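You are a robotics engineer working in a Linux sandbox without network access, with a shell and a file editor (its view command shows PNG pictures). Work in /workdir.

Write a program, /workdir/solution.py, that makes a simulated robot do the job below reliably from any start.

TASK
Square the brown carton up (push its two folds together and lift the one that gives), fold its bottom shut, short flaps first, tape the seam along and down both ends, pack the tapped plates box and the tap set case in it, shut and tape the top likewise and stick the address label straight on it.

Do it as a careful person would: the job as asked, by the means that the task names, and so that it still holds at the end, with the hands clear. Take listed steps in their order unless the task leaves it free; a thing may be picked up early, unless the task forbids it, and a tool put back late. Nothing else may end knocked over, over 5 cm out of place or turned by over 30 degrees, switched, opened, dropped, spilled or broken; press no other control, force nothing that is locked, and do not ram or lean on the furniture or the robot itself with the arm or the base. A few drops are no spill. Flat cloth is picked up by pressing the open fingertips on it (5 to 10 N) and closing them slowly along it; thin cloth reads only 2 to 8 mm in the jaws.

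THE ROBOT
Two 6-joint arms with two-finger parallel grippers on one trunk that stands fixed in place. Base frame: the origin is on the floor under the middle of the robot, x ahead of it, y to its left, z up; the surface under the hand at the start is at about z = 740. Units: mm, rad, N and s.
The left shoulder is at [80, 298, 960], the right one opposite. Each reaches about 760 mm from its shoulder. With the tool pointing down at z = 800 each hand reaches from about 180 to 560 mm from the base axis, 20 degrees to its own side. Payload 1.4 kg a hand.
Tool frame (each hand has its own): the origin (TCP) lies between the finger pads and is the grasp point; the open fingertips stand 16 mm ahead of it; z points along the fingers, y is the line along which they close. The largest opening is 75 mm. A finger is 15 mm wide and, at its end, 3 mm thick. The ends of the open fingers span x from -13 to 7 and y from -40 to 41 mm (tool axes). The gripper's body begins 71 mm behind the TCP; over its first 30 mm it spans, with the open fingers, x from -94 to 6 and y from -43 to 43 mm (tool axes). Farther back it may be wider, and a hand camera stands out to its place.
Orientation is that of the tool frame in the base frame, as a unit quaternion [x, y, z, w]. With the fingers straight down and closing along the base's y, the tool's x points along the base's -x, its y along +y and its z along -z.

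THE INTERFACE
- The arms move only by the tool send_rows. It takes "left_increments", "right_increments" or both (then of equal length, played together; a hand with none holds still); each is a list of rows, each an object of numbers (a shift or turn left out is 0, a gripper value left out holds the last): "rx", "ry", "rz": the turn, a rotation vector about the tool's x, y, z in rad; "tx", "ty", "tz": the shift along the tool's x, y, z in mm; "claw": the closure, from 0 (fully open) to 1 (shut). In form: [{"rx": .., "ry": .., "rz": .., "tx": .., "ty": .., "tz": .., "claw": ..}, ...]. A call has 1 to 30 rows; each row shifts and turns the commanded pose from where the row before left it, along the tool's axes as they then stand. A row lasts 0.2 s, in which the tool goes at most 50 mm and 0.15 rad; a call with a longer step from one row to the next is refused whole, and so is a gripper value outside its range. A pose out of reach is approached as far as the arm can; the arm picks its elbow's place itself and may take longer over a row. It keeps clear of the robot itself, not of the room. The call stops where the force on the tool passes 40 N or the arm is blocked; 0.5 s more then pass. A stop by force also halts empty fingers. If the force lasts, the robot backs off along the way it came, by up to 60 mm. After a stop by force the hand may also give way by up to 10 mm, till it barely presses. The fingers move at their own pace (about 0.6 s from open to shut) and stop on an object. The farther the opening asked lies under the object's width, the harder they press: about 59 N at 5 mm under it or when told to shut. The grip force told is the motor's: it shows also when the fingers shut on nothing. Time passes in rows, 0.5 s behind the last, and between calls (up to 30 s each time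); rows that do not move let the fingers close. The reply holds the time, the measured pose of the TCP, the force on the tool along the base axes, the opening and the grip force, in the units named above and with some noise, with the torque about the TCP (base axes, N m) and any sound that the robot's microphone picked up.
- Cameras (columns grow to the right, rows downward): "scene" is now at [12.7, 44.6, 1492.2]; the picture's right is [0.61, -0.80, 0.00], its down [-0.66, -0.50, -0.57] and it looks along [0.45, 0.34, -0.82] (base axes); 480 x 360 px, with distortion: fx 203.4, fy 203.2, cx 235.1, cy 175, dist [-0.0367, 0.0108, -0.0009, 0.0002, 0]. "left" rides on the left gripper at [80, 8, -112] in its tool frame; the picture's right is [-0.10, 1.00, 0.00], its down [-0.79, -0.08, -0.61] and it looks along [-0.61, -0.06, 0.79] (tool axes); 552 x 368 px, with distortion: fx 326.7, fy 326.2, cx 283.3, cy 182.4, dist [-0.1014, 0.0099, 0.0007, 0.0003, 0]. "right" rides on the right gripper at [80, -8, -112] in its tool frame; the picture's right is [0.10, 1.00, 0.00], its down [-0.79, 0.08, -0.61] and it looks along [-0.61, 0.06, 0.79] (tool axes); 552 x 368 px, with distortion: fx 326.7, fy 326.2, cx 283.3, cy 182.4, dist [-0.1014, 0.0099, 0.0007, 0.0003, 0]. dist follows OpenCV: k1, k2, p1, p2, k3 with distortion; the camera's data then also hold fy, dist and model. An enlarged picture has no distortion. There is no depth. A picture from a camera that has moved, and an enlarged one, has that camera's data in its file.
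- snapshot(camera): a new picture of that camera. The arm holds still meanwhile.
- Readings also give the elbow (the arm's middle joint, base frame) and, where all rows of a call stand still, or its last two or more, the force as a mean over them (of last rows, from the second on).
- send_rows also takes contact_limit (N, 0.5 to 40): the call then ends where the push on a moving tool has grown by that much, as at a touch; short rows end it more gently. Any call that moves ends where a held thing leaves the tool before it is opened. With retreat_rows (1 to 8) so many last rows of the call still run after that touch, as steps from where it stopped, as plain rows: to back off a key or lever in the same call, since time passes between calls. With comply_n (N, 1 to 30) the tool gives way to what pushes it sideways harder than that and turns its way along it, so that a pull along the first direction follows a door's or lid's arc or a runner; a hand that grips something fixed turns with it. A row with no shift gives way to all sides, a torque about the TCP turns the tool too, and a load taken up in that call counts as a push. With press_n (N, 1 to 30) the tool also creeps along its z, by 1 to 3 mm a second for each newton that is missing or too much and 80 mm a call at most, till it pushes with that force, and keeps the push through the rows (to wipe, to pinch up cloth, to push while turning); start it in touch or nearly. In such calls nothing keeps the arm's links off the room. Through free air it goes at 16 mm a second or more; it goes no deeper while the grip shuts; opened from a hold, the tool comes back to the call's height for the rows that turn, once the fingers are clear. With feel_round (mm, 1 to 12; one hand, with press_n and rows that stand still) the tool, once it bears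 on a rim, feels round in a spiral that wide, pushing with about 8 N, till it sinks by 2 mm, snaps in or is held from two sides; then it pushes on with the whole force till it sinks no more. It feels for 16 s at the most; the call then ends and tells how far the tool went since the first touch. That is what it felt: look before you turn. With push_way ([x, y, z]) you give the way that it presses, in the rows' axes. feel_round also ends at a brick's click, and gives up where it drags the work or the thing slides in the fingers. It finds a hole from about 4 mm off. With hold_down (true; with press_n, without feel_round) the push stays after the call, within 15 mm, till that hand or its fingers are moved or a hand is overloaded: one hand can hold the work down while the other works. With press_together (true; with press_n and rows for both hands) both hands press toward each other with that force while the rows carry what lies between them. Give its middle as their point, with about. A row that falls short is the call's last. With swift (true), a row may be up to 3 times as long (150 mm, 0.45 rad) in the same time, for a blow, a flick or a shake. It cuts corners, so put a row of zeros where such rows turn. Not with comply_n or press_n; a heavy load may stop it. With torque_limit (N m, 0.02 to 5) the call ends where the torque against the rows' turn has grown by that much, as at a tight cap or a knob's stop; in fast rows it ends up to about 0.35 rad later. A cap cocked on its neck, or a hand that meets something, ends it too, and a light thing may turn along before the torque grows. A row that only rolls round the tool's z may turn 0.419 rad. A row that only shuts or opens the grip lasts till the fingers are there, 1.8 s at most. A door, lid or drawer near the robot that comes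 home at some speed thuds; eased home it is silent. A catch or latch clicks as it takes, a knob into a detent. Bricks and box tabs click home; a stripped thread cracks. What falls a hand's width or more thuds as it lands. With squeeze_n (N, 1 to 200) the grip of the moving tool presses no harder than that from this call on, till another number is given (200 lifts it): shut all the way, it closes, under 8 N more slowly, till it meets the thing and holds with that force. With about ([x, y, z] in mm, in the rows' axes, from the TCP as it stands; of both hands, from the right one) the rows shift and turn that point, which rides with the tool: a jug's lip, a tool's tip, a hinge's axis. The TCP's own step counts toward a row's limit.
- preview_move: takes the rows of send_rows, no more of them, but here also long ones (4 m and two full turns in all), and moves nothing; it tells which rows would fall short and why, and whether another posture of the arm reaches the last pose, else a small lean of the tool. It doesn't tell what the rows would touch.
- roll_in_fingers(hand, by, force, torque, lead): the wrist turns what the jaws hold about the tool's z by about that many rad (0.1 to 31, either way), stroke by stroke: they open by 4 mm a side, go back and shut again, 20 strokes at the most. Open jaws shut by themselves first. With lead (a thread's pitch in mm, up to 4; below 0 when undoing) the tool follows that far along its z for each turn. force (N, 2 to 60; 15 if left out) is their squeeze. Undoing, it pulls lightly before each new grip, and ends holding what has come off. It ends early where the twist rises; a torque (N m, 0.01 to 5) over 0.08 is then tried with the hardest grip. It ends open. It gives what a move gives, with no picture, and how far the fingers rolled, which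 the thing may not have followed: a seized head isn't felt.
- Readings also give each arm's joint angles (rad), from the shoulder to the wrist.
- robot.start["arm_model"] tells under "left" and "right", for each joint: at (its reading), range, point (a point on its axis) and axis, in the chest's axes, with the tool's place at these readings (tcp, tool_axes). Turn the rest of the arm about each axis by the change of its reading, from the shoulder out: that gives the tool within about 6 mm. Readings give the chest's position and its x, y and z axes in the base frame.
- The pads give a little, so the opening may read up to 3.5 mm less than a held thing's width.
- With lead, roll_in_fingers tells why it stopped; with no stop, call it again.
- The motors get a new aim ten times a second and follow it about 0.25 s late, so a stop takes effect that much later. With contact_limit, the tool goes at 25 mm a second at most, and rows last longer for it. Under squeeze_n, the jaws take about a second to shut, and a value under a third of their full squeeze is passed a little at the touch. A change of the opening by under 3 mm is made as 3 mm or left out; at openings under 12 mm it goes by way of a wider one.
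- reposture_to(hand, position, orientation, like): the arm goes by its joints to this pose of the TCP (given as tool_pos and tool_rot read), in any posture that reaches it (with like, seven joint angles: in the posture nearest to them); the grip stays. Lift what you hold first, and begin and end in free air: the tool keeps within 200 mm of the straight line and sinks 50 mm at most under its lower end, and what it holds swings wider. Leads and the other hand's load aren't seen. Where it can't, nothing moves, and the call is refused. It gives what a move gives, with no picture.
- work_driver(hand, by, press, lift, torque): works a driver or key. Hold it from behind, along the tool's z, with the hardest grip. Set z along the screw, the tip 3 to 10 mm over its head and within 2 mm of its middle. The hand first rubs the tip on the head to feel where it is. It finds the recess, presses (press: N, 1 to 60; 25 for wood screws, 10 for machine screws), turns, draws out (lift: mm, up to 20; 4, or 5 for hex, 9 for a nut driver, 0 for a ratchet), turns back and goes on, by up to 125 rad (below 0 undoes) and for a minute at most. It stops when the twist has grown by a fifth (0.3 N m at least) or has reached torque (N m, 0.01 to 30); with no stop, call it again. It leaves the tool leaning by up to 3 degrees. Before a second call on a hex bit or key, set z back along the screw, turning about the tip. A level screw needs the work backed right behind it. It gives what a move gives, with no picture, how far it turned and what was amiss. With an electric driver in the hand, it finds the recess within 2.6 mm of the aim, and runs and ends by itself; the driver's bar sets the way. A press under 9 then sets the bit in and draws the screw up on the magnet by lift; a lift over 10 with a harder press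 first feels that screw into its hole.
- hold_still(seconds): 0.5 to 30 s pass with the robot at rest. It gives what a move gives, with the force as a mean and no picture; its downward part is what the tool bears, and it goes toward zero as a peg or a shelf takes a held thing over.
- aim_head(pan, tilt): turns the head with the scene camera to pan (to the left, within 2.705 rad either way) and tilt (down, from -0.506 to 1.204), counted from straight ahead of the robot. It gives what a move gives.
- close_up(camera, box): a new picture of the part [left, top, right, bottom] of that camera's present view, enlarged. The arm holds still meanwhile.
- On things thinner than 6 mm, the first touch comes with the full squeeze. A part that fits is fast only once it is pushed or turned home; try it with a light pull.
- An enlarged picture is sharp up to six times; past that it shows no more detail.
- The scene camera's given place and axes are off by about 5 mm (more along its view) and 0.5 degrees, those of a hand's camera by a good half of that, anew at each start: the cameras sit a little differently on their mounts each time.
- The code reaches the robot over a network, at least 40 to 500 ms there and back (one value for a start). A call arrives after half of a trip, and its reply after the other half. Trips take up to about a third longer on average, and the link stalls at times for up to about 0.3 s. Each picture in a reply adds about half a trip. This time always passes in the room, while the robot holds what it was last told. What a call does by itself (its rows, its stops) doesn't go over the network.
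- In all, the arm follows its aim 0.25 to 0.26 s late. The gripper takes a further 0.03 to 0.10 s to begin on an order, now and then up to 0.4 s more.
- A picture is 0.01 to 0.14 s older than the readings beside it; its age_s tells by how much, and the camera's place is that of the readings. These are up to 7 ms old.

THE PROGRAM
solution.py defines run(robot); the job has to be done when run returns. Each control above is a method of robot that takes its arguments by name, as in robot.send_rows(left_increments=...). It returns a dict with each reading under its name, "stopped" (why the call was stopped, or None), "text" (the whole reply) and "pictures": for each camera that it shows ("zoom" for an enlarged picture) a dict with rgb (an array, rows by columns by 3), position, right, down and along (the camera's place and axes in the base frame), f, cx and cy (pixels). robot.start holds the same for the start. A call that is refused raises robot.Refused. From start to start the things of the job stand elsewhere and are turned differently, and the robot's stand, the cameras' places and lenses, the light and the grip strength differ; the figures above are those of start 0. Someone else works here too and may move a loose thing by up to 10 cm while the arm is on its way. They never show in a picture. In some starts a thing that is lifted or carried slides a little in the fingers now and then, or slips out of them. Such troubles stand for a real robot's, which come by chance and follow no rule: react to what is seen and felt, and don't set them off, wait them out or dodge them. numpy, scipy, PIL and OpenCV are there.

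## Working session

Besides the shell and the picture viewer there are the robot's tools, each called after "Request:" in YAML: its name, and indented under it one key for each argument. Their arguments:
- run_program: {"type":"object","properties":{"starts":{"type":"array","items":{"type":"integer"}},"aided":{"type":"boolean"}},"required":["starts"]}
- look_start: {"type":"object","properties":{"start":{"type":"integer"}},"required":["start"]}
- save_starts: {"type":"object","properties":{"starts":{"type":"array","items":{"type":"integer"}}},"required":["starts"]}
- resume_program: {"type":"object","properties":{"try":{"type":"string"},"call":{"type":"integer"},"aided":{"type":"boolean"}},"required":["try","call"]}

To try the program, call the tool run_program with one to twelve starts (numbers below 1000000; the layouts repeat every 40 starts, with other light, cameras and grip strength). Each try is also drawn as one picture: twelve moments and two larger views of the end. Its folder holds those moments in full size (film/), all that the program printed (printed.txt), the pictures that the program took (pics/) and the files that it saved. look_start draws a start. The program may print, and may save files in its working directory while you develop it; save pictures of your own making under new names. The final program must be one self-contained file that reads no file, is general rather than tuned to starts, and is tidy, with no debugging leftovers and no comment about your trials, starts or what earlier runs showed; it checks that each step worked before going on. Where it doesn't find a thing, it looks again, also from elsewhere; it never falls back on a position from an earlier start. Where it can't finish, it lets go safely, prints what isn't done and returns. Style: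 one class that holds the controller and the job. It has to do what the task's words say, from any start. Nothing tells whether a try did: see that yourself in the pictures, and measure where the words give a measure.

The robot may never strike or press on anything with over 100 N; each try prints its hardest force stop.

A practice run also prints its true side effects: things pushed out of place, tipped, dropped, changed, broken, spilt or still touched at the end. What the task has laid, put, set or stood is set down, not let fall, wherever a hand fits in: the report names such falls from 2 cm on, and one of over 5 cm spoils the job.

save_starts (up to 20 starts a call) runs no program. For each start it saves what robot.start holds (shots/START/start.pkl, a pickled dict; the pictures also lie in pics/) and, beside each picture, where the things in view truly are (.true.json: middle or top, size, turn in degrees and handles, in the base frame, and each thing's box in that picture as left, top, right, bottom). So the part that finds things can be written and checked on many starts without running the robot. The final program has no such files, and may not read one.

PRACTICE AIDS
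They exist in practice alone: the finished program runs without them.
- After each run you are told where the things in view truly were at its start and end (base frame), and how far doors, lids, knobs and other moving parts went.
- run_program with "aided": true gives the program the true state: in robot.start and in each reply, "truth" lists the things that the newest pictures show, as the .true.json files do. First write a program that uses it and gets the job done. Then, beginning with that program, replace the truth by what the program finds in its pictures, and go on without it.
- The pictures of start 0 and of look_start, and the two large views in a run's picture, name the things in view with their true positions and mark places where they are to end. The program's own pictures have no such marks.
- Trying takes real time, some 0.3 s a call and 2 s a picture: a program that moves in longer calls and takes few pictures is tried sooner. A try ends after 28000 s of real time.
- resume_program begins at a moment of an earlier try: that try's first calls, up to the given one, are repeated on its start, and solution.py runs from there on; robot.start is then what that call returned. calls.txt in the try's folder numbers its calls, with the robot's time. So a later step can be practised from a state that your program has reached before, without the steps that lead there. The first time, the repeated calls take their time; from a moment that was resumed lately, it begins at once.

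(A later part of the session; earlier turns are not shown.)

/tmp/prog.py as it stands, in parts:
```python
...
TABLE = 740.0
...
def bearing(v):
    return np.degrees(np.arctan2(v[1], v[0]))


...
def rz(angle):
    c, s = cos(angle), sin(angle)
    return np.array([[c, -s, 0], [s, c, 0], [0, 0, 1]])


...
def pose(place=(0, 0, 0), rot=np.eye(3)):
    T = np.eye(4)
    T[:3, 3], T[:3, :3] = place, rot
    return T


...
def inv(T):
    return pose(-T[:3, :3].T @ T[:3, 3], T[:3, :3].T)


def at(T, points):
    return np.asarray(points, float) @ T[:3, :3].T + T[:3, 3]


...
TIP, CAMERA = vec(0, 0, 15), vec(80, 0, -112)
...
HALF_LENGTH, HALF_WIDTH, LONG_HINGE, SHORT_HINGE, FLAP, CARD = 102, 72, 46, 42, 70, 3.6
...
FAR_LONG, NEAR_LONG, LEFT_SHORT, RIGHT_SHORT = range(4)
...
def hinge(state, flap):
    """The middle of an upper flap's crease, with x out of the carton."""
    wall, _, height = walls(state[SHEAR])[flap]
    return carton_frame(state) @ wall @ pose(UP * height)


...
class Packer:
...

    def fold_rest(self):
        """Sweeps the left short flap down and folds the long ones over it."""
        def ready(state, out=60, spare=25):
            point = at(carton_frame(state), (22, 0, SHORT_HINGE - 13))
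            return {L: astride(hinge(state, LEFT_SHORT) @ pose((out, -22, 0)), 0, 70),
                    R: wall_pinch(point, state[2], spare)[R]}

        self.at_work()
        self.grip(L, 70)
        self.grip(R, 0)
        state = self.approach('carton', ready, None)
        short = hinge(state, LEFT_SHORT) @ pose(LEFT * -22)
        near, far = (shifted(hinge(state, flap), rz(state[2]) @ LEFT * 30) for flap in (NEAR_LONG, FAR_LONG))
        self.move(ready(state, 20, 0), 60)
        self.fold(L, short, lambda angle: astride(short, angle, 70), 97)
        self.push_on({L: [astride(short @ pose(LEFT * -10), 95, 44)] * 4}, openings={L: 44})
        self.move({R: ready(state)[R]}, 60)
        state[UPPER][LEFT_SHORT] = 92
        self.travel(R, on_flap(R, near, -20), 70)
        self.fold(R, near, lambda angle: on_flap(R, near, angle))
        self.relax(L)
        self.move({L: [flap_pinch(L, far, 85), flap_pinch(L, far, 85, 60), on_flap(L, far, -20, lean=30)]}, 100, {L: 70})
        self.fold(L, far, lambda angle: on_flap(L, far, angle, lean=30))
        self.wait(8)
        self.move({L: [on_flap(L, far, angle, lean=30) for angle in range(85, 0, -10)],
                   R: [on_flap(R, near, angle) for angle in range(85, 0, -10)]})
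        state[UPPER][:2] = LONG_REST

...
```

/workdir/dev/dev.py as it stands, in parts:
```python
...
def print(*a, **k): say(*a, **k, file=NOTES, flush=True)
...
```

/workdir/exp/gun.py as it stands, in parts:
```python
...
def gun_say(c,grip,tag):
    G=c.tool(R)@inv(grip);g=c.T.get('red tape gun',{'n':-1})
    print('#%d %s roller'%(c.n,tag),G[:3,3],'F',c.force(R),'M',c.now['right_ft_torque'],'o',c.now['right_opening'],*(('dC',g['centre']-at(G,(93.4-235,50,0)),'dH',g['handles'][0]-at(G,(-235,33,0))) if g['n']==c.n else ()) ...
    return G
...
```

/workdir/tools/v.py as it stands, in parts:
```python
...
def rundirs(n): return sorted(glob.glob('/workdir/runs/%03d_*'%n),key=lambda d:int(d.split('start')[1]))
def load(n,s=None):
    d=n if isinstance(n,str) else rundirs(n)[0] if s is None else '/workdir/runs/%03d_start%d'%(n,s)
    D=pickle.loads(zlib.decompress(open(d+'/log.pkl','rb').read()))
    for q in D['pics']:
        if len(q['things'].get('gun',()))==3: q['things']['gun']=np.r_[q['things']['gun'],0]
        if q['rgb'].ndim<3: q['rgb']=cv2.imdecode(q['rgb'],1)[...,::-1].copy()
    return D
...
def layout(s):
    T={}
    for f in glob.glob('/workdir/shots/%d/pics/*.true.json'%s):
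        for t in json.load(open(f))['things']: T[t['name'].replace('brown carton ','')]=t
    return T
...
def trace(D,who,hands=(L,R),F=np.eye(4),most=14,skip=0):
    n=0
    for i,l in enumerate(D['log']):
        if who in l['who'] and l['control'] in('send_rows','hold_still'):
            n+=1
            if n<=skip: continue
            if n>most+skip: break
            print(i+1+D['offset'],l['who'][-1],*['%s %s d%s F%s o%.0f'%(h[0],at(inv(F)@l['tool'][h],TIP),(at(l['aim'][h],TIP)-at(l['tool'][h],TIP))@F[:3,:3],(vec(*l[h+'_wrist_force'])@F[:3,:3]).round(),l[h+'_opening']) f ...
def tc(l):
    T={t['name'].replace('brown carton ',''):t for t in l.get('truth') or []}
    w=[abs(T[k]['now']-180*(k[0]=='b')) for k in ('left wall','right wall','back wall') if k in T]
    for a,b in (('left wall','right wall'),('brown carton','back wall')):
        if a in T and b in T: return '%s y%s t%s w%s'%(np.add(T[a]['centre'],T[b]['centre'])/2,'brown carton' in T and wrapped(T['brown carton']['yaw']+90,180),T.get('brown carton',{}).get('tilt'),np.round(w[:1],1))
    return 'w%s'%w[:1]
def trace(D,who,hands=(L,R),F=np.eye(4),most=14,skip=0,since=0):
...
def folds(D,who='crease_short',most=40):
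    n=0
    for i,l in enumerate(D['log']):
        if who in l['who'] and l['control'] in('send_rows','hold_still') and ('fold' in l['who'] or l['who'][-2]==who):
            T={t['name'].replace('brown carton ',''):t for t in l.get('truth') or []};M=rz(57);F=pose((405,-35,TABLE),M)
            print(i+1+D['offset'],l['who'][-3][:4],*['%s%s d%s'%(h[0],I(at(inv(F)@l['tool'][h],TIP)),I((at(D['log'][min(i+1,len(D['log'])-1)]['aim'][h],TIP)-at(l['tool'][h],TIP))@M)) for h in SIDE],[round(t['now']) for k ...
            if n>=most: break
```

```bash
cd /workdir; cat > /tmp/a.py <<'E'
exec(open('/workdir/tools/v.py').read())
D=load(95,64)
folds(D)
print()
F=pose((405,-35,TABLE),rz(57))
trace(D,'crease_short',F=F,most=40)
print([ (q['n'],q['rgb'].shape) for q in D['pics'] if 240<q['n']<295])
D2=load(95,63)
folds(D2,most=18)
E
python3 /tmp/a.py; cat prog/15_poses.py
```

```text
255 logg l[0 100 184] d[0 2 -1] r[-2 -170 208] d[2 2 0] [] [417.5 -35.  856.5] 
256 fold l[1 103 184] d[-1 -1 -1] r[1 -145 209] d[1 6 2] [4] [415.  -31.5 857. ] 
257 fold l[2 109 184] d[-2 -11 0] r[3 -131 206] d[-2 14 1] [9] [409.5 -26.5 857. ] 
258 fold l[1 111 184] d[-2 -22 1] r[4 -117 200] d[-5 20 1] [23] [407.  -25.5 856.5] 
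259 fold l[1 109 184] d[-3 -31 3] r[0 -98 185] d[-5 22 5] [49] [407.5 -28.  856.5] 
260 fold l[0 92 184] d[-3 -22 4] r[-2 -80 172] d[-2 13 3] [75] [423.5 -39.  857. ] 
261 fold l[-1 83 186] d[-2 -6 1] r[-2 -93 163] d[0 3 0] [35] [431.5 -45.  858.5] 
262 logg l[0 97 184] d[0 5 -1] r[-2 -93 163] d[0 2 0] [34] [421.5 -34.  856.5] 
263 logg l[0 97 184] d[0 5 -1] r[-5 -103 136] d[2 -8 -2] [28] [421.5 -34.  857. ] 
264 logg l[1 92 184] d[-1 10 -1] r[-5 -102 135] d[2 -4 -2] [34] [426. -38. 858.] y57
265 logg l[-1 89 185] d[1 13 -2] r[-9 -101 131] d[8 -10 -1] [42, 3] [427.  -42.5 858. ] 
266 logg l[0 88 184] d[0 14 -1] r[-16 -97 124] d[15 -21 0] [49, 8] [427.5 -46.  858. ] 
267 logg l[0 87 184] d[0 15 -1] r[-18 -96 121] d[18 -27 -1] [50, 8] [427.5 -47.5 858. ] 
268 logg l[0 87 185] d[0 15 -1] r[-18 -96 121] d[18 -27 -1] [50, 8] [428.  -47.5 858. ] 
269 logg l[-3 90 185] d[3 12 -2] r[-4 -101 247] d[4 -1 6] [25] [433.  -48.5 913.5] 

244 travel l[303 242 281] d[58 163 -28] F[1 -1 1] o60 r[-458 -127 253] d[0 0 0] F[0 -1 1] o60 [421.  -36.5 856. ] y57.0 t90 w[89.5]
245 travel l[-2 96 254] d[306 147 25] F[-1 0 0] o60 r[-458 -127 253] d[0 0 0] F[0 0 0] o60 [421.  -36.5 856. ] y57.0 t90 w[89.5]
246 travel l[-2 96 254] d[0 0 -1] F[0 0 1] o60 r[1 -109 253] d[-459 -17 0] F[2 -1 0] o60 [421.  -36.5 856. ] y57.0 t90 w[89.5]
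248 move l[-2 96 184] d[0 0 69] F[0 0 0] o60 r[0 -108 181] d[1 1 72] F[2 -1 0] o60 [421.  -36.5 856. ] y57.0 t90 w[89.5]
249 grip l[-2 96 183] d[0 0 0] F[0 0 1] o3 r[0 -108 181] d[1 1 2] F[1 -1 0] o60 [420.5 -37.  857. ] y57.0 t90 w[89.1]
250 grip l[-2 95 183] d[0 2 0] F[-1 -1 0] o3 r[0 -107 182] d[0 0 1] F[0 1 0] o3 [422.  -37.5 857. ] y57.0 t90 w[89.]
251 move l[0 99 184] d[-2 -3 -1] F[0 -1 1] o3 r[-2 -102 182] d[3 -6 1] F[2 0 2] o3 [417.5 -35.5 856.5] y56.0 t90 w[90.6]
252 move l[0 100 184] d[0 3 -1] F[0 0 0] o3 r[-2 -102 181] d[2 1 2] F[1 0 0] o3 [417.5 -35.5 856.5] y56.0 t90 w[90.6]
253 grip l[0 100 184] d[0 3 -1] F[0 -1 -1] o3 r[-1 -103 181] d[0 1 1] F[-1 1 0] o60 [417.5 -35.5 856.5] y56.0 t90 w[90.6]
254 move l[0 100 184] d[0 3 -1] F[0 -1 0] o3 r[-1 -104 252] d[-1 2 -70] F[-1 2 -1] o60 [417.5 -35.5 856.5] y56.0 t90 w[90.6]
255 travel l[0 100 184] d[0 2 -1] F[0 -1 0] o3 r[-2 -170 208] d[2 68 45] F[-1 2 -1] o74 [417.5 -35.  856.5] y56.0 t90 w[90.4]
256 move l[1 103 184] d[-1 -1 -1] F[0 0 0] o3 r[1 -145 209] d[-1 -24 -1] F[-2 0 -1] o74 [415.  -31.5 857. ] y57.0 t90 w[90.1]
257 move l[2 109 184] d[-2 -7 0] F[0 2 0] o3 r[3 -131 206] d[-1 -8 5] F[-2 -1 -1] o74 [409.5 -26.5 857. ] y57.0 t90 w[89.9]
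258 move l[1 111 184] d[-1 -12 0] F[1 6 -3] o3 r[4 -117 200] d[-3 -1 6] F[1 -6 3] o74 [407.  -25.5 856.5] y58.0 t90 w[90.]
259 move l[1 109 184] d[-3 -20 1] F[-1 3 0] o3 r[0 -98 185] d[-1 1 16] F[1 -7 1] o74 [407.5 -28.  856.5] y57.0 t90 w[90.7]
260 move l[0 92 184] d[-3 -14 2] F[0 2 0] o3 r[-2 -80 172] d[-2 4 19] F[2 -5 3] o74 [423.5 -39.  857. ] y57.0 t90 w[90.5]
261 move l[-1 83 186] d[-2 -14 2] F[0 0 0] o3 r[-2 -93 163] d[-2 26 11] F[-2 1 -1] o74 [431.5 -45.  858.5] y57.0 t90 w[88.9]
262 move l[0 97 184] d[-4 -20 3] F[0 -1 -1] o3 r[-2 -93 163] d[0 2 0] F[-1 1 1] o74 [421.5 -34.  856.5] y58.0 t90 w[89.1]
263 move l[0 97 184] d[0 5 -1] F[-1 -1 0] o3 r[-5 -103 136] d[3 12 27] F[1 1 6] o75 [421.5 -34.  857. ] y58.0 t90 w[89.]
264 move l[1 92 184] d[-1 10 -1] F[0 -1 1] o3 r[-5 -102 135] d[2 -9 -1] F[2 0 9] o67 [426. -38. 858.] y57.0 t89 w[84.]
265 move l[-1 89 185] d[1 13 -2] F[1 -3 2] o3 r[-9 -101 131] d[6 -5 2] F[0 2 10] o65 [427.  -42.5 858. ] y56.0 t89 w[82.9]
266 move l[0 88 184] d[0 14 -1] F[-1 -2 4] o4 r[-16 -97 124] d[15 -14 6] F[1 4 14] o64 [427.5 -46.  858. ] y53.0 t88 w[83.6]
267 move l[0 87 184] d[0 15 -1] F[1 -2 3] o4 r[-18 -96 121] d[16 -22 2] F[-1 8 15] o63 [427.5 -47.5 858. ] y53.0 t88 w[83.3]
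268 wait l[0 87 185] d[0 15 -1] F[0 -3 3] o4 r[-18 -96 121] d[18 -27 -1] F[-1 8 15] o63 [428.  -47.5 858. ] y53.0 t88 w[83.2]
269 move l[-3 90 185] d[3 12 -2] F[0 -2 1] o3 r[-4 -101 247] d[4 -22 -128] F[-2 1 -4] o66 [433.  -48.5 913.5] y58.0 t93 w[83.8]
270 move l[-3 85 186] d[3 17 -3] F[0 0 2] o3 r[-4 -101 248] d[4 -1 5] F[-1 0 -2] o65 [436. -51. 915.] y57.0 t93 w[81.9]
271 grip l[-3 89 186] d[0 1 -1] F[0 0 0] o60 r[-1 -103 250] d[1 1 3] F[1 0 -1] o61 [454.  -54.5 924. ] y51.0 t92 w[75.9]
272 move l[0 101 254] d[-2 -11 -69] F[0 1 0] o60 r[-1 -103 250] d[1 1 3] F[1 -1 -1] o61 [453.5 -54.5 924. ] y51.0 t92 w[75.9]
[(243, (358, 480, 3)), (247, (358, 480, 3)), (276, (358, 480, 3)), (277, (358, 480, 3)), (278, (358, 480, 3)), (279, (358, 480, 3)), (281, (360, 480, 3)), (282, (358, 480, 3)), (283, (358, 480, 3)), (284, (358, 480, 3)), (286, (360, 480, 3)), (287, (358, 480, 3)), (288, (358, 480, 3)), (289, (358, 480, 3)), (291, (360, 480, 3))]
260 logg l[-10 115 182] d[1 1 1] r[-8 -154 206] d[-2 1 1] [] [397.  -32.5 856. ] 
261 fold l[-10 116 182] d[0 1 1] r[-11 -127 210] d[-1 3 2] [] [396.5 -32.5 856.5] 
262 fold l[-11 117 182] d[1 -2 1] r[-5 -115 204] d[-6 13 -1] [10] [396.5 -29.5 857. ] 
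263 fold l[-10 124 182] d[1 -11 1] r[-7 -95 194] d[-9 13 -1] [25] [388.5 -25.  856. ] 
264 fold l[-10 123 182] d[0 -19 1] r[-10 -76 181] d[-9 11 1] [49] [388.  -25.5 856. ] 
265 fold l[-10 122 182] d[1 -26 2] r[-11 -68 164] d[-9 7 -1] [74] [388.5 -27.  856. ] 
266 logg l[-11 123 183] d[1 -7 0] r[-11 -67 163] d[-9 6 0] [74] [388.5 -27.  856. ] 
267 logg l[-10 121 182] d[1 -5 1] r[-13 -78 136] d[-1 -6 -2] [118] [390.5 -29.  856. ] 
268 logg l[-11 118 182] d[2 -1 1] r[-13 -77 134] d[-1 -5 -1] [123] [394.  -31.  856.5] 
269 logg l[-11 115 182] d[2 2 1] r[-13 -80 130] d[-1 -4 -1] [134] [396.5 -33.  856.5] 
270 logg l[-12 112 182] d[2 4 1] r[-12 -85 124] d[0 -7 -1] [147] [400.  -34.5 856.5] 
271 logg l[-12 109 183] d[3 7 0] r[-12 -91 120] d[1 -8 -1] [156] [403.  -36.5 856.5] 
272 logg l[-12 109 183] d[3 7 0] r[-12 -91 120] d[1 -8 -1] [156] [403.  -36.5 856.5] 
273 logg l[-11 112 182] d[2 4 1] r[-9 -88 251] d[0 0 2] [94] [400.  -33.5 857. ] 
493 logg l[-10 114 116] d[1 2 -1] r[-12 -159 139] d[2 5 0] [90, 90, 90] [398.5 -32.  787. ] 
494 fold l[-10 114 116] d[1 2 -1] r[-11 -127 142] d[3 7 2] [4, 90, 90, 90] [398.5 -32.  787. ] 
495 fold l[-10 114 116] d[0 2 -1] r[-9 -116 134] d[2 17 0] [13, 90, 90, 90] [398.5 -32.  787. ] 
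496 fold l[-9 115 116] d[0 1 -1] r[-9 -97 122] d[1 19 1] [32, 90, 90, 90] [397.5 -31.  787. ] 


# How the hands meet the things

PACKED = {'tap set case': (30, 14), 'tapped plates box': (-28, -17)}  # place across the carton, lean of the hand
GRIP_WIDTH = {'gun': 22, **{name: size[1] for name, size in ITEMS.items()}}


def item_grip(name, end, offset, pitch=0):
    """The tool's pose in an item's frame, off its middle and pitched toward the camera's side."""
    height = ITEMS[name][2]
    point = vec(offset, 0, height / 2 - min(height / 2 - 1, 20))
    return pose(rot=rz(end)) @ tip_pose(point, axes((-sin(pitch), 0, -cos(pitch)), AHEAD))


def in_carton(state, name, lift=0):
    """An item's frame over its place in the carton, tilted so that the hand clears the flaps."""
    (across, lean), (_, half_width, half_height) = PACKED[name], ITEMS[name] / 2
    height = 8 + half_height * cos(lean) + half_width * abs(sin(lean))
    return on_table(state, height + lift) @ pose((across, 27, 0), ry(-lean) @ rz(90))


def gun_grip(along, pitch, end):
    """The tool's pose in the gun's frame; at the end 180 the camera's side is toward the roller."""
    return pose((along - 235, 33, -3), ry(180 - pitch) @ rz(end))


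CARRYING_GRIPS = [gun_grip(35, pitch, end) for end in (0, 180) for pitch in (0, 15, -15, 30)]
TAPING_GRIP = gun_grip(42, 28, 180)


def lid(state):
    """The middle of the standing carton's upper face, with y along the seam."""
    return carton_frame(state) @ pose(UP * (LONG_HINGE + CARD / 2))


def gun_on(state, along, height, slope):
    """The gun's frame in the plane of the seam; its handle rises at a slope toward the end where the tape ends."""
    return lid(state) @ pose((0, along, height), axes(-AHEAD, vec(0, -cos(slope), -sin(slope))))


def seam_hold(state, height, force=0):
    """The left hand's open fingertips on both long flaps."""
    T = eased(L, lid(state) @ tip_pose(vec(0, 55, height), axes((0, -0.5, -0.87), LEFT)))
    return loaded(L, T, (at(T, TIP), -UP * force))


def side_hold(state, back, force=0):
    """The left hand's open fingertips on the far long flap, out of the gun's way."""
    T = lid(state) @ tip_pose(vec(53, 30, 1), rz(17) @ axes((-sin(33), 0, -cos(33)), UP), vec(-4, 0, 15 + back))
    return loaded(L, T, (at(T, TIP), -UP * force))


def end_outlook(state):
    """The pose from which the right hand's camera sees the end that is turned away from the robot."""
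    eye = vec(-160, -185, 125)
    return lid(state) @ tip_pose(eye, axes(vec(0, -HALF_LENGTH, -30) - eye, UP) @ rz(150) @ ry(22), CAMERA)


def label_grip(pitch, side):
    """The tool's pose in the label's frame: the fingers above and below its near edge, the camera to a side."""
    return tip_pose(vec(14 - LABEL[0] / 2, 0, 0), axes((cos(pitch), 0, -sin(pitch)), LEFT * side))


def label_place(state):
    """The label's frame on the carton: lengthwise on one half of the top, as the leaflet shows it."""
    return lid(state) @ pose((23, 0, 0), rz(-90))


def laying(state, side, angle, back=0):
    """The left hand with the label, which rises at an angle from its far edge on the carton."""
    return label_place(state) @ pose((99 - 99 * cos(angle) - back, 0, 4 + 99 * sin(angle))) @ label_grip(26, side)


def dabbing(state, along, across=0, height=0, force=0):
    """The right hand's shut fingertips on the label."""
    T = eased(R, label_place(state) @ tip_pose(vec(along, across, height + 4), axes((-0.3, 0.4, -0.87), -LEFT)))
    return loaded(R, T, (at(T, TIP), -UP * force))


def edge_holds(state, station, spare, heights):
    """Shut fingertips on the table at both folds of the flat carton, to slide it."""
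    return {hand: eased(hand, on_table(state) @ tip_pose(vec(station, side * (HALF_FLAT + spare), height),
                                                         axes((0, -0.1 * side, -1), -AHEAD)))
            for (hand, side), height in zip(SIDE.items(), np.ones(2) * heights)}


def fold_holds(state, angle=0, radius=120, back=0, height=0):
    """Shut fingertips at the lying carton's folds: the left one a stop, the right one raising its wall."""
    C = on_table(state, height) @ pose((-10, (HALF_WIDTH - 2) * sin(state[SHEAR]), 0))
    point = vec(0, -HALF_LENGTH - radius * cos(angle), radius * sin(angle))
    return {L: C @ tip_pose(vec(0, HALF_LENGTH + 5 + back, 2), axes((0, -sin(52), -cos(52)), -AHEAD) @ ry(-20)),
            R: eased(R, C @ tip_pose(point, axes((0, 0.3 - angle / 900, -1), -AHEAD)))}


def fold_squeeze(state, height, tilt, force):
    """The right hand pushing along the flat carton, which is tilted up about its left fold."""
    along = rz(state[2]) @ (0, cos(tilt), -sin(tilt))
    point = at(on_table(state, height), (-10, HALF_FLAT + 3, 0)) - along * (2 * HALF_FLAT + 2)
    return loaded(R, eased(R, tip_pose(point, rz(state[2]) @ axes((0, 0.3, -1), -AHEAD))), (point, along * force))


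def wall_pinch(point, yaw, spare=0, force=0, tilt=50):
    """Shut fingertips on both end walls, to slide the carton. The right one is higher, which keeps it square."""
    poses = {}
    for hand, side in SIDE.items():
        inward = rz(yaw) @ LEFT * -side
        tip = point - inward * (HALF_LENGTH + 1.5 + spare) - UP * side * 5
        rot = axes((0, -side * sin(tilt), -cos(tilt)), -AHEAD)
        rot = rz(0.65 * yaw) @ rot if yaw * side > 0 else rot @ rz(yaw / 2)
        corner = vec(6 * np.clip(rot[:, 0] @ inward * 10, -1, 1), 0, 15)
        poses[hand] = loaded(hand, eased(hand, tip_pose(tip, rot, corner)), (tip, inward * force))
    return poses


def wall_grip(point, yaw, roll, spare=0, force=0):
    """Shut fingertips nearly square to both end walls, where their pads grip; rolled about the line between them."""
    poses = {}
    for hand, side in SIDE.items():
        inward = rz(yaw) @ LEFT * -side
        tip = point - inward * (HALF_LENGTH + 3 + spare) - UP * side * 3
        arm = bearing(tip - inward * 178 + AHEAD * 40 - base(hand))
        heading = side * max(side * yaw, side * arm - 1)
        rot = rz(heading) @ axes((0, -side * sin(79), -cos(79)), -AHEAD) @ rz(-side * roll)
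        poses[hand] = loaded(hand, tip_pose(tip, rot), (tip, inward * force))
    return poses


def facing(x, y):
    """The x, y and yaw of a carton that both hands can grip so at a place."""
    return vec(x, y, bearing((x - base(L)[0], y)))


def across_hinge(hand, H, tilt, lean):
    """Orientation of fingers that close across a hinge, tilted outward and leant back toward their arm."""
    along = H[:3, 1] * np.sign(H[:3, 1] @ {L: (0.25, -1, 0), R: (1, 0.4, 0)}[hand])
    return axes((-H[:3, 0] * sin(tilt) - UP * cos(tilt)) * cos(lean) + along * sin(lean), -along)


def flap_pinch(hand, H, height, out=0):
    """Fingers astride a standing flap."""
    return eased(hand, tip_pose(at(H, (out, 0, height)), across_hinge(hand, H, 0, 24)))


def short_pinches(state, hands, height):
    return {hand: flap_pinch(hand, hinge(state, {L: LEFT_SHORT, R: RIGHT_SHORT}[hand]), height) for hand in hands}


def flap_point(H, angle):
    """The point of a flap's outer face that is pushed, and the way of the push."""
    flap = H @ pose(rot=ry(-angle))
    return at(flap, (CARD / 2, 0, np.interp(angle, (40, 90), (55, 45)))), -flap[:3, 0]


def on_flap(hand, H, angle, opening=70, tilt=28, lean=0, force=0):
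    """The inner one of two open fingers on a flap's outer face."""
    point, way = flap_point(H, angle)
    rot = across_hinge(hand, H, tilt, lean)
    tip = vec(0, -np.sign(rot[:, 1] @ H[:3, 0]) * (opening / 2 + 2), 15)
    return loaded(hand, eased(hand, tip_pose(point, rot, tip), tip), (point, way * force))


def astride(H, angle, opening):
    """The left hand astride the far long flap, with its inner finger on the short flap of a hinge."""
    rot = H[:3, :3] @ axes((-sin(8), 0, -cos(8)), AHEAD)
    return tip_pose(flap_point(H, angle)[0], rot, (-3, -opening / 2, 15))


def together(poses):
    return {hand: [pair[hand] for pair in poses] for hand in poses[0]}
```

```bash
cd /workdir; cat prog/10_geometry.py | sed -n 1,400p
```

```text
"""Squares a flat carton up, tapes its bottom, packs two items, tapes its top and labels it.

Lengths are in mm, forces in N, joint angles in rad and all other angles in degrees.
A pose is a 4 x 4 matrix; a solid is a list of boxes, each a pose with its three half sizes.
"""
import itertools

import cv2
import numpy as np
from scipy.ndimage import (binary_dilation, binary_erosion, binary_fill_holes, binary_opening,
                           distance_transform_edt, map_coordinates)
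from scipy.optimize import least_squares
from scipy.spatial.distance import cdist
from scipy.spatial.transform import Rotation

L, R = 'left', 'right'
SIDE = {L: 1, R: -1}
OTHER = {L: R, R: L}
TABLE = 740.0
AHEAD, LEFT, UP = np.eye(3)
CORNERS = np.array(list(itertools.product((-1, 1), repeat=3)))
EDGES = np.argwhere(np.triu(CORNERS @ CORNERS.T == 1))


# Geometry

def vec(*parts):
    return np.array(parts, float)


def norm(v):
    return np.linalg.norm(v, axis=-1)


def cross(a, b):
    return a[..., (1, 2, 0)] * b[..., (2, 0, 1)] - a[..., (2, 0, 1)] * b[..., (1, 2, 0)]


def unit(v):
    return np.asarray(v, float) / norm(v)


def sin(angle):
    return np.sin(np.radians(angle))


def cos(angle):
    return np.cos(np.radians(angle))


def bearing(v):
    return np.degrees(np.arctan2(v[1], v[0]))


def wrapped(angle, period=360):
    return (angle + period / 2) % period - period / 2


def rx(angle):
    c, s = cos(angle), sin(angle)
    return np.array([[1, 0, 0], [0, c, -s], [0, s, c]])


def ry(angle):
    c, s = cos(angle), sin(angle)
    return np.array([[c, 0, s], [0, 1, 0], [-s, 0, c]])


def rz(angle):
    c, s = cos(angle), sin(angle)
    return np.array([[c, -s, 0], [s, c, 0], [0, 0, 1]])


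def turn(degrees):
    return cv2.Rodrigues(np.radians(degrees))[0]


def rotvec(rot):
    return Rotation.from_matrix(rot[:3, :3]).as_rotvec()


def pose(place=(0, 0, 0), rot=np.eye(3)):
    T = np.eye(4)
    T[:3, 3], T[:3, :3] = place, rot
    return T


def nudge(shift_and_turn):
    return pose(shift_and_turn[:3], turn(shift_and_turn[3:]))


def inv(T):
    return pose(-T[:3, :3].T @ T[:3, 3], T[:3, :3].T)


def at(T, points):
    return np.asarray(points, float) @ T[:3, :3].T + T[:3, 3]


def shifted(T, by):
    return pose(T[:3, 3] + by, T[:3, :3])


def between(A, B, part):
    return pose(A[:3, 3] + part * (B[:3, 3] - A[:3, 3]), A[:3, :3] @ turn(np.degrees(rotvec(inv(A) @ B)) * part))


def axes(z, x):
    """Tool orientation with the fingers along z and the camera's side toward x."""
    z = unit(z)
    x = unit(x - np.dot(x, z) * z)
    return np.column_stack([x, cross(z, x), z])


def placed(T, solid):
    return [(T @ B, half) for B, half in solid]


def corners(solid):
    return np.array([at(B, CORNERS * half) for B, half in solid])


def balls_of(solid, step=20):
    """Points all through a solid, as balls without a radius."""
    grids = [at(B, list(itertools.product(*[np.linspace(-h, h, 2 + int(2 * h / step)) for h in half])))
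             for B, half in solid]
    return np.pad(np.vstack(grids), ((0, 0), (0, 1)))


def gap(balls, solid):
    """The least distance of balls (x, y, z, radius) from a solid; below 0 where they reach into it."""
    frames, halves = np.array([B for B, _ in solid]), np.array([half for _, half in solid])
    out = abs((balls[:, :3] - frames[:, None, :3, 3]) @ frames[:, :3, :3]) - halves[:, None]
    return (norm(np.maximum(out, 0)) + np.minimum(out.max(-1), 0) - balls[:, 3]).min()


# The arms

JOINT_LOW = vec(-2.58, -1.535, 0.035, -1.535, -1.535, -2.059)
JOINT_HIGH = vec(2.58, 2.059, 3.054, 1.535, 1.535, 2.059)
UPPER_ARM, FOREARM, FOREARM_BEND = 264.0, np.hypot(245.0, 60.0), np.arctan2(60.0, 245.0)
STIFFNESS = vec(250, 250, 250, 14, 13, 9) * 1000  # of the motors, N mm a rad
SAG = np.radians(vec(0, 0.04, 0.04, 0.35, 0.35, 0)) / 1000  # of the links behind the motors, rad a N mm
TIP, CAMERA = vec(0, 0, 15), vec(80, 0, -112)
OPEN_TIPS = np.array([(6.7, -39, 16), (6.7, 39, 16)])


def base(hand):
    return vec(60, 300 * SIDE[hand], 960)


def arm_points(hand, q):
    """Shoulder, elbow, the wrist's pitch and yaw joints, and the tool's pose."""
    d = np.degrees(q)
    M = rz(d[0])
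    shoulder = base(hand) + 20 * M[:, 0]
    M = M @ ry(d[1])
    elbow = shoulder + UPPER_ARM * M[:, 2]
    M = M @ ry(d[2] - 90)
    pitch = elbow + M @ vec(245, 0, 60)
    M = M @ ry(d[3])
    yaw = pitch + 74 * M[:, 0]
    M = M @ rz(d[4]) @ rx(d[5])
    return shoulder, elbow, pitch, yaw, pose(yaw + M @ vec(166.3, 0, -44), M @ ry(90))


def fk(hand, q):
    return arm_points(hand, q)[4]


def ik(hand, T):
    """Joint angles for a tool pose; out of reach, the elbow is straight."""
    wrist = at(T, (-44, 0, -166.3)) - base(hand)
    q0 = np.arctan2(wrist[1], wrist[0])
    M = rz(-np.degrees(q0)) @ T[:3, :3] @ ry(-90)
    slope = np.arctan2(-M[2, 0], M[0, 0])
    r, z = np.hypot(wrist[0], wrist[1]) - 20 - 74 * np.cos(slope), wrist[2] + 74 * np.sin(slope)
    bend = np.arccos(np.clip((r * r + z * z - UPPER_ARM ** 2 - FOREARM ** 2) / (2 * UPPER_ARM * FOREARM), -1, 1))
    q1 = np.arctan2(r, z) - np.arctan2(FOREARM * np.sin(bend), UPPER_ARM + FOREARM * np.cos(bend))
    q2 = bend + FOREARM_BEND
    return vec(q0, q1, q2, slope - q1 - q2 + np.pi / 2, np.arcsin(np.clip(M[1, 0], -1, 1)),
               np.arctan2(-M[1, 2], M[1, 1]))


def torques(hand, q, point, force):
    """Joint torques with which the arm puts a force on the world at a point."""
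    shoulder, elbow, pitch, yaw, T = arm_points(hand, q)
    side = vec(-np.sin(q[0]), np.cos(q[0]), 0)
    origins = np.array([base(hand), shoulder, elbow, pitch, yaw, yaw])
    joints = np.array([UP, side, side, side, cross(unit(yaw - pitch), side), T[:3, 2]])
    return (joints * cross(point - origins, force)).sum(1)


def sag(hand, q):
    """How far each link hangs behind its motor under the arm's own weight."""
    arm = 14 * (2 * UPPER_ARM * np.sin(q[1]) + FOREARM * np.sin(q[1] + q[2] - FOREARM_BEND))
    return SAG * (torques(hand, q, at(fk(hand, q), (-42, 0, -123)), UP * 14) - arm * np.eye(6)[1])


def loaded(hand, T, *loads):
    """The command under which the soft arm stands at T while it exerts the loads (point, force)."""
    q = ik(hand, T)
    return fk(hand, q + sum(torques(hand, q, point, force) for point, force in loads) * (1 / STIFFNESS + SAG))


def tip_pose(point, rot, tip=TIP):
    return pose(point - rot @ tip, rot)


def eased(hand, T, tip=TIP):
    """The pose, leant outward about a fingertip as far as the arm needs to reach it in comfort."""
    point = at(T, tip)
    side = unit(cross(point - base(hand), UP))
    for lean in range(60):
        leant = tip_pose(point, turn(side * lean) @ T[:3, :3], tip)
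        q = ik(hand, leant)
        if q[2] > 0.7 and q[3] < 1.42:
            break
    return leant


FINGER = np.array([(x, y, z, 0)
                   for z, back, thick in ((15, -5, 2), (0, -17, 4.5), (-13, -28, 7), (-28, -42, 15),
                                          (-42, -55, 22), (-56, -97, 30))
                   for x in np.linspace(back, 7, 2 + (7 - back) // 24) for y in (0, thick)])
PALM = np.array([(x, y, -84, 15) for x in (-81, -56, -32, -7) for y in (-31, 0, 31)]
                + [(-44, 0, z, 30) for z in (-115, -135, -155)] + [(-85, 0, -108, 14)]
                + [(x, 0, -125, 5) for x in range(-5, 75, 12)] + [(87, 0, -122, 19)])
RAIL = [(pose((-44, 0, -80)), vec(52, 46, 12))]


def arm_balls(hand, q, opening):
    """The arm and its hand as balls, the fingers first."""
    shoulder, elbow, pitch, yaw, T = arm_points(hand, q)
    finger = FINGER + (0, opening / 2, 0, 0)
    tool = np.vstack([finger, finger * (1, -1, 1, 1), PALM])
    tool[:, :3] = at(T, tool[:, :3])
    side = vec(-np.sin(q[0]), np.cos(q[0]), 0)
    back = cross(unit(yaw - pitch), side)
    links = ([(*(yaw + back * k), 37) for k in (0, 30, 55)] + [(*(pitch + side * k), 33) for k in (-15, 15)]
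             + [(*((pitch + yaw) / 2 + back * 30), 30)]
             + [(*point, 36) for point in np.linspace(elbow, pitch, 8)]
             + [(*point, 42) for point in np.linspace(shoulder, elbow, 7)[2:]])
    return np.vstack([tool, links])


# The things. Each has a state that begins with x, y and yaw.

ROBOT = [(pose((0, 0, 600)), vec(148, 400, 293)), (pose((-110, 0, 1200)), vec(110, 110, 400))]
TABLE_TOP = [(pose((500, 0, TABLE - 50)), vec(600, 1200, 50))]
ITEMS = {'tap set case': vec(125, 50, 28), 'tapped plates box': vec(100, 52, 45)}
ITEM_WEIGHT, ITEM_SQUEEZE = 1.5, 22
LABEL, LABEL_LEVEL = vec(114, 76, 0.2), 815.0
LEAFLET_LEAN = 31
HALF_LENGTH, HALF_WIDTH, LONG_HINGE, SHORT_HINGE, FLAP, CARD = 102, 72, 46, 42, 70, 3.6
HALF_FLAT = 172
LONG_REST = 53  # the fold to which a long flap springs back
# The carton's state goes on with its roll about its length (0 standing), its shear (88 when flat) and
# the folds of the flaps at the end that is up when it stands, and at the other.
ROLL, SHEAR, UPPER, LOWER = 3, 4, slice(5, 9), slice(9, 13)
FAR_LONG, NEAR_LONG, LEFT_SHORT, RIGHT_SHORT = range(4)


def form(roll=0, shear=0, upper=0, lower=0):
    return np.r_[roll, shear, np.ones(4) * upper, np.ones(4) * lower]


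def on_table(state, height=0.0):
    return pose((state[0], state[1], TABLE + height), rz(state[2]))


def carton_frame(state):
    """The middle of the walls, with x across the carton, y along it and z toward its upper end."""
    lying = max(HALF_WIDTH * cos(state[SHEAR]), 4.5) + CARD / 2
    standing = LONG_HINGE + max(FLAP * cos(state[LOWER][0]), CARD / 2)
    return on_table(state, lying if state[ROLL] else standing) @ pose(rot=ry(state[ROLL]))


def walls(shear):
    """For each wall its pose in the carton's frame, with x outward, its half length and its half height."""
    length, width = vec(HALF_LENGTH, HALF_WIDTH) - 2 * (1 - cos(shear))
    across = vec(max(width * cos(shear), 4.5), width * sin(shear), 0)
    return [(pose(across), length, LONG_HINGE), (pose(-across, rz(180)), length, LONG_HINGE),
            (pose(LEFT * length, rz(90 + shear)), width, SHORT_HINGE),
            (pose(-LEFT * length, rz(270 + shear)), width, SHORT_HINGE)]


def hinge(state, flap):
    """The middle of an upper flap's crease, with x out of the carton."""
    wall, _, height = walls(state[SHEAR])[flap]
    return carton_frame(state) @ wall @ pose(UP * height)


def carton_solid(state):
    solid = []
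    for (wall, half, height), upper, lower in zip(walls(state[SHEAR]), state[UPPER], state[LOWER]):
        solid.append((wall, vec(CARD / 2, half, height)))
        for end, fold in ((1, upper), (-1, lower)):
            flap = wall @ pose(UP * end * height, ry(-end * fold)) @ pose(UP * end * FLAP / 2)
            solid.append((flap, vec(CARD / 2, half - 3, FLAP / 2)))
    return placed(carton_frame(state), solid)


# The gun's frame lies in its roller, with x along the handle and y toward the side of the roll.
ROLLER, TAPE_ROLL, GUN_MIDDLE, GUN_WEIGHT = 12, vec(-109, 58, 0), vec(-120, 48, 0), 4.0
GUN_HANDLE = [(pose((-235, 33, 0)), vec(64, 11, 15))]
GUN_HUB = [(pose(TAPE_ROLL + UP * 25, rz(angle)), vec(35, 9.4, 0.5)) for angle in range(0, 180, 30)]
# Of a gun that lies upside down, its side plate leaves only these red parts in view.
GUN_UNDERSIDE = [(pose((-250, 33, 7)), vec(41, 11, 15))] + [
    (pose(TAPE_ROLL + (0, 14 + depth, -25)), vec(half, depth, 0.5)) for half, depth in ((31, 3), (24, 8), (11, 11))]
GUN_HEAD = ([(pose(), vec(12, 12, 27)), (pose((-40, 25, 0)), vec(32, 22, 28))]
            + [(pose(TAPE_ROLL, rz(angle)), vec(54, 22, 27)) for angle in range(0, 180, 45)])


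def gun_frame(state):
    """For the gun lying on the table; its state gives the middle of the roll, and goes on with 180 if upside down."""
    return on_table(state, 29) @ pose(rot=rx(state[ROLL])) @ pose(-TAPE_ROLL)


def leaflet_frame(state):
    """The middle of the sheet, with z out of its face; its state gives the middle of its foot."""
    return on_table(state, 3) @ pose(rot=ry(LEAFLET_LEAN - 90)) @ pose((150, 0, 0))


def shape(name, state):
    """The part of a thing that is known by its colour."""
    if name == 'carton':
        return carton_solid(state)
    if name == 'gun':
        return placed(gun_frame(state), GUN_UNDERSIDE if state[ROLL] else GUN_HANDLE + GUN_HUB)
    if name == 'label':
        return [(on_table(state, LABEL_LEVEL - TABLE), LABEL / 2)]
    if name == 'leaflet':
        return [(leaflet_frame(state), vec(148.5, 210, 1))]
    return [(on_table(state, ITEMS[name][2] / 2), ITEMS[name] / 2)]


def bulk(name, state):
    """The room that a thing takes, with its feeder or stand."""
    if name == 'gun':
        return placed(gun_frame(state), GUN_HANDLE + GUN_HEAD)
    if name == 'label':
        return shape(name, state) + [(on_table(state) @ pose((26, 0, 37)), vec(59, 60, 37))]
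    if name == 'leaflet':
        return [(leaflet_frame(state) @ pose((0, 0, -40)), vec(150, 210, 41))]
    return shape(name, state)


def frame(name, state):
    return gun_frame(state) if name == 'gun' else shape(name, state)[0][0]


LOADS = {name: balls_of(solid, 30)[:, :3] for name, solid in [
    ('gun', GUN_HANDLE + GUN_HEAD), ('label', [(pose(), LABEL / 2)]),
    *((name, [(pose(), size / 2)]) for name, size in ITEMS.items())]}
```

```bash
cd /workdir; cat > tools/cr.py <<'E'
exec(open('/workdir/tools/v.py').read())
# radius of the right inner finger on the short flap per stroke, and the final opening
for run in map(int,sys.argv[1:]):
  for d in rundirs(run):
    try: D=load(d)
    except Exception as e: continue
    o=[];last=None
    for i,l in enumerate(D['log']):
        k=i+1+D['offset']
        if 'crease_short' not in l['who']:
            if o: print(d[-11:],' '.join(o));o=[]
            continue
        if l['control'] not in('send_rows','hold_still') or not('fold' in l['who'] or l['who'][-2]=='crease_short'): continue
        M=rz(57);TL=l['tool'][L];TR=l['tool'][R]
        if l['left_opening']>10: continue
        yl=(at(TL,TIP)@M)[1];zl=at(TL,TIP)[2]
        f=max((at(TR,(0,s*(l['right_opening']/2+2),15))@M for s in(1,-1)),key=lambda p:p[1])
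        inn,up=f[1]-(yl-2*HALF_LENGTH),f[2]-(zl-25)
        T={t['name'].replace('brown carton ',''):t for t in l.get('truth') or []}
        if 'fold' in l['who']: o.append('%d@%d'%(np.hypot(inn,up),bearing((up,inn))))
        elif l['control']=='hold_still': o.append('| o%d'%l['right_opening'])
        elif len(o) and '|' not in o[-1] and '(' not in ''.join(o): o.append('(%d@%d)'%(np.hypot(inn,up),bearing((up,inn))))
E
python3 tools/cr.py 95 94 93
```

```text
095_start60 56@0 55@13 53@19 54@39 51@60 71@78 (72@77) | o28
095_start60 59@-2 58@8 58@24 57@40 56@56 52@66 49@69 (49@69) | o28
095_start61 54@0 54@9 54@24 55@48 54@70 (53@69) | o28
095_start61 53@0 53@11 54@25 55@47 54@66 (53@66) | o27
095_start62 55@0 53@8 54@26 54@49 54@71 (53@71) | o28
095_start62 52@0 53@11 53@32 53@54 53@71 (53@70) | o28
095_start63 54@0 54@10 53@24 54@48 54@70 (53@70) | o28
095_start63 51@1 50@14 51@32 52@56 53@72 (53@72) | o27
095_start64 51@-5 52@2 51@16 52@41 73@69 66@77 (53@71) | o63
095_start65 53@-1 52@10 52@26 53@50 54@72 (53@72) | o28
095_start65 55@0 54@12 54@34 54@56 54@70 (54@71) | o28
095_start66 53@0 53@11 51@24 53@49 53@71 (52@71) | o28
095_start66 54@0 55@12 54@33 54@57 53@70 (54@71) | o28
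095_start67 52@0 53@10 50@26 51@49 52@70 (51@69) | o28
095_start67 53@0 53@11 53@33 53@56 52@73 (52@73) | o28
095_start68 53@-1 52@9 53@24 53@45 55@70 (56@69) | o27
095_start68 55@0 53@11 53@32 55@56 54@68 (54@69) | o28
095_start69 51@-2 52@5 50@19 49@40 57@63 70@78 (71@76) | o28
095_start69 53@1 53@12 51@33 54@56 53@73 (53@73) | o28
094_start24 58@3 58@23 54@43 52@61 50@65 (50@65) | o28
093_start29 52@-3 52@4 50@17 56@41 73@70 (72@68) | o27
```

```bash
cd /workdir; cat > tools/fr.py <<'E'
exec(open('/workdir/tools/v.py').read())
# radius of the pushing finger on the flap per stroke in fold_rest, by the carton's true drift
def mid(l):
    T={t['name'].replace('brown carton ',''):t for t in l.get('truth') or []}
    for a,b in (('left wall','right wall'),('brown carton','back wall')):
        if a in T and b in T: return np.add(T[a]['centre'],T[b]['centre'])/2
for run in map(int,sys.argv[1:]):
  for d in rundirs(run):
    try: D=load(d)
    except Exception as e: continue
    o=[];n=-1;was=False;m0=None
    for i,l in enumerate(D['log']):
        k=i+1+D['offset']
        if 'fold_rest' not in l['who']:
            if o: print(d[-2:],' '.join(o))
            o=[];n=-1;m0=None
            continue
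        isf='fold' in l['who']
        if isf and not was:
            n+=1;o.append('|')
            if n==0: st=[q for q in D['pics'] if q['n']<k][-1]['things']['carton'];m0=next(mid(x) for x in D['log'][i-2::-1] if mid(x) is not None)
        was=isf
        if not isf or n>2: continue
        m=mid(l)
        if m is None: o.append('?');continue
        h,H=[(L,hinge(st,LEFT_SHORT)),(R,hinge(st,NEAR_LONG)),(L,hinge(st,FAR_LONG))][n]
        f=min((at(inv(H),at(l['tool'][h],(0,s*(l[h+'_opening']/2+2),15))-(m-m0)) for s in(1,-1)),key=lambda p:p[0]) if n else at(inv(H),at(l['tool'][h],(-3,-l[h+'_opening']/2,15))-(m-m0))
        o.append('%d@%d'%(np.hypot(f[0],f[2]),bearing((f[2],-f[0]))))
E
python3 tools/fr.py 95
```

```text
60 | 54@-5 52@7 51@23 49@39 48@62 47@85 47@94 | 52@0 50@8 48@21 47@42 45@65 45@81 44@85 | 52@3 52@15 51@26 50@46 49@64 46@82
60 | 54@-4 53@8 52@26 49@43 50@64 49@85 49@93 | 52@2 51@20 51@39 51@61 52@78 52@82 51@83 | 52@0 51@12 50@30 50@51 48@70 47@81 46@83
61 | 53@-5 52@7 51@25 49@42 48@64 47@85 46@94 | 53@0 52@10 42@19 42@35 41@56 44@78 46@82 | 51@5 51@7 50@21 50@39 48@59 46@78 44@85
61 | 54@-5 53@6 52@24 52@43 51@63 51@85 50@93 | 54@1 53@21 54@43 53@62 53@78 52@83 | 51@-1 51@14 50@25 48@42 46@61 43@79 39@83
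62 | 54@-5 53@9 53@24 49@42 48@62 48@84 48@93 | 53@0 51@8 49@24 49@46 48@69 47@81 47@86 | 53@1 52@14 52@34 51@54 51@73 49@83
62 | 54@-4 53@8 53@27 52@48 51@69 51@89 51@93 | 54@2 53@22 53@44 53@63 53@80 52@81 51@82 47@85 | 52@0 51@11 50@28 48@49 47@69 44@80 42@83
63 | 54@-6 52@4 50@21 48@37 46@59 45@83 45@94 | 53@-3 49@5 48@19 47@40 46@62 45@82 | 51@6 50@9 50@19 50@38 49@61 45@79 44@85
63 | 55@-3 53@11 51@26 45@46 45@70 45@93 | 54@1 50@18 51@37 50@59 51@77 50@81 50@82 49@83 | 54@1 52@11 51@27 49@46 48@64 46@79 44@82
65 | 54@-5 52@9 51@25 49@41 49@61 48@84 48@94 | 53@0 50@6 48@22 47@43 45@66 44@82 | 52@4 52@15 50@17 50@37 48@58 46@78 43@84
65 | 54@-4 53@8 52@27 52@48 52@69 52@89 51@92 | 54@1 49@17 50@38 50@58 49@75 49@82 48@82 48@83 | 51@2 51@11 51@26 50@44 50@63 48@79 47@82
66 | 54@-5 53@8 51@25 49@42 48@64 47@87 47@93 | 53@2 51@8 45@21 44@40 43@62 42@82 | 51@7 51@9 50@19 50@40 47@60 45@80 43@85
66 | 54@-5 53@8 52@24 53@44 52@65 51@87 51@92 | 54@0 52@17 53@38 52@60 51@77 50@81 50@83 | 51@1 51@9 51@24 50@41 48@61 46@77 44@82
67 | 54@-6 52@5 51@20 48@36 48@58 46@80 46@92 | 54@-1 51@10 39@15 39@32 38@51 40@74 43@81 | 51@8 52@10 51@23 50@41 50@60 47@77 46@83
67 | 54@-5 53@7 52@22 51@41 50@65 50@86 49@92 | 55@1 54@21 54@43 53@63 52@78 51@83 | 53@0 52@10 51@27 50@46 47@66 45@81 42@83
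68 | 54@-5 53@6 50@23 48@38 47@60 47@84 47@93 | 54@0 49@7 47@21 46@42 44@62 43@83 | 51@5 51@9 50@17 49@37 48@58 45@79 43@84
68 | 54@-4 53@10 52@27 53@46 53@68 53@88 52@92 | 54@1 47@10 48@27 48@47 47@66 45@78 45@79 43@83 | 51@4 51@14 53@26 56@43 62@59 60@74 53@84
69 | 55@-3 53@8 52@24 48@38 48@59 48@82 48@93 | 54@-1 51@7 50@21 48@41 46@64 45@81 44@85 | 53@1 53@16 53@32 52@51 52@69 52@83
69 | 56@-4 54@11 53@30 50@49 50@70 50@92 | 53@0 51@12 50@31 49@50 48@68 47@81 45@81 44@84 | 51@2 51@15 51@30 52@50 52@67 52@80 50@83
```

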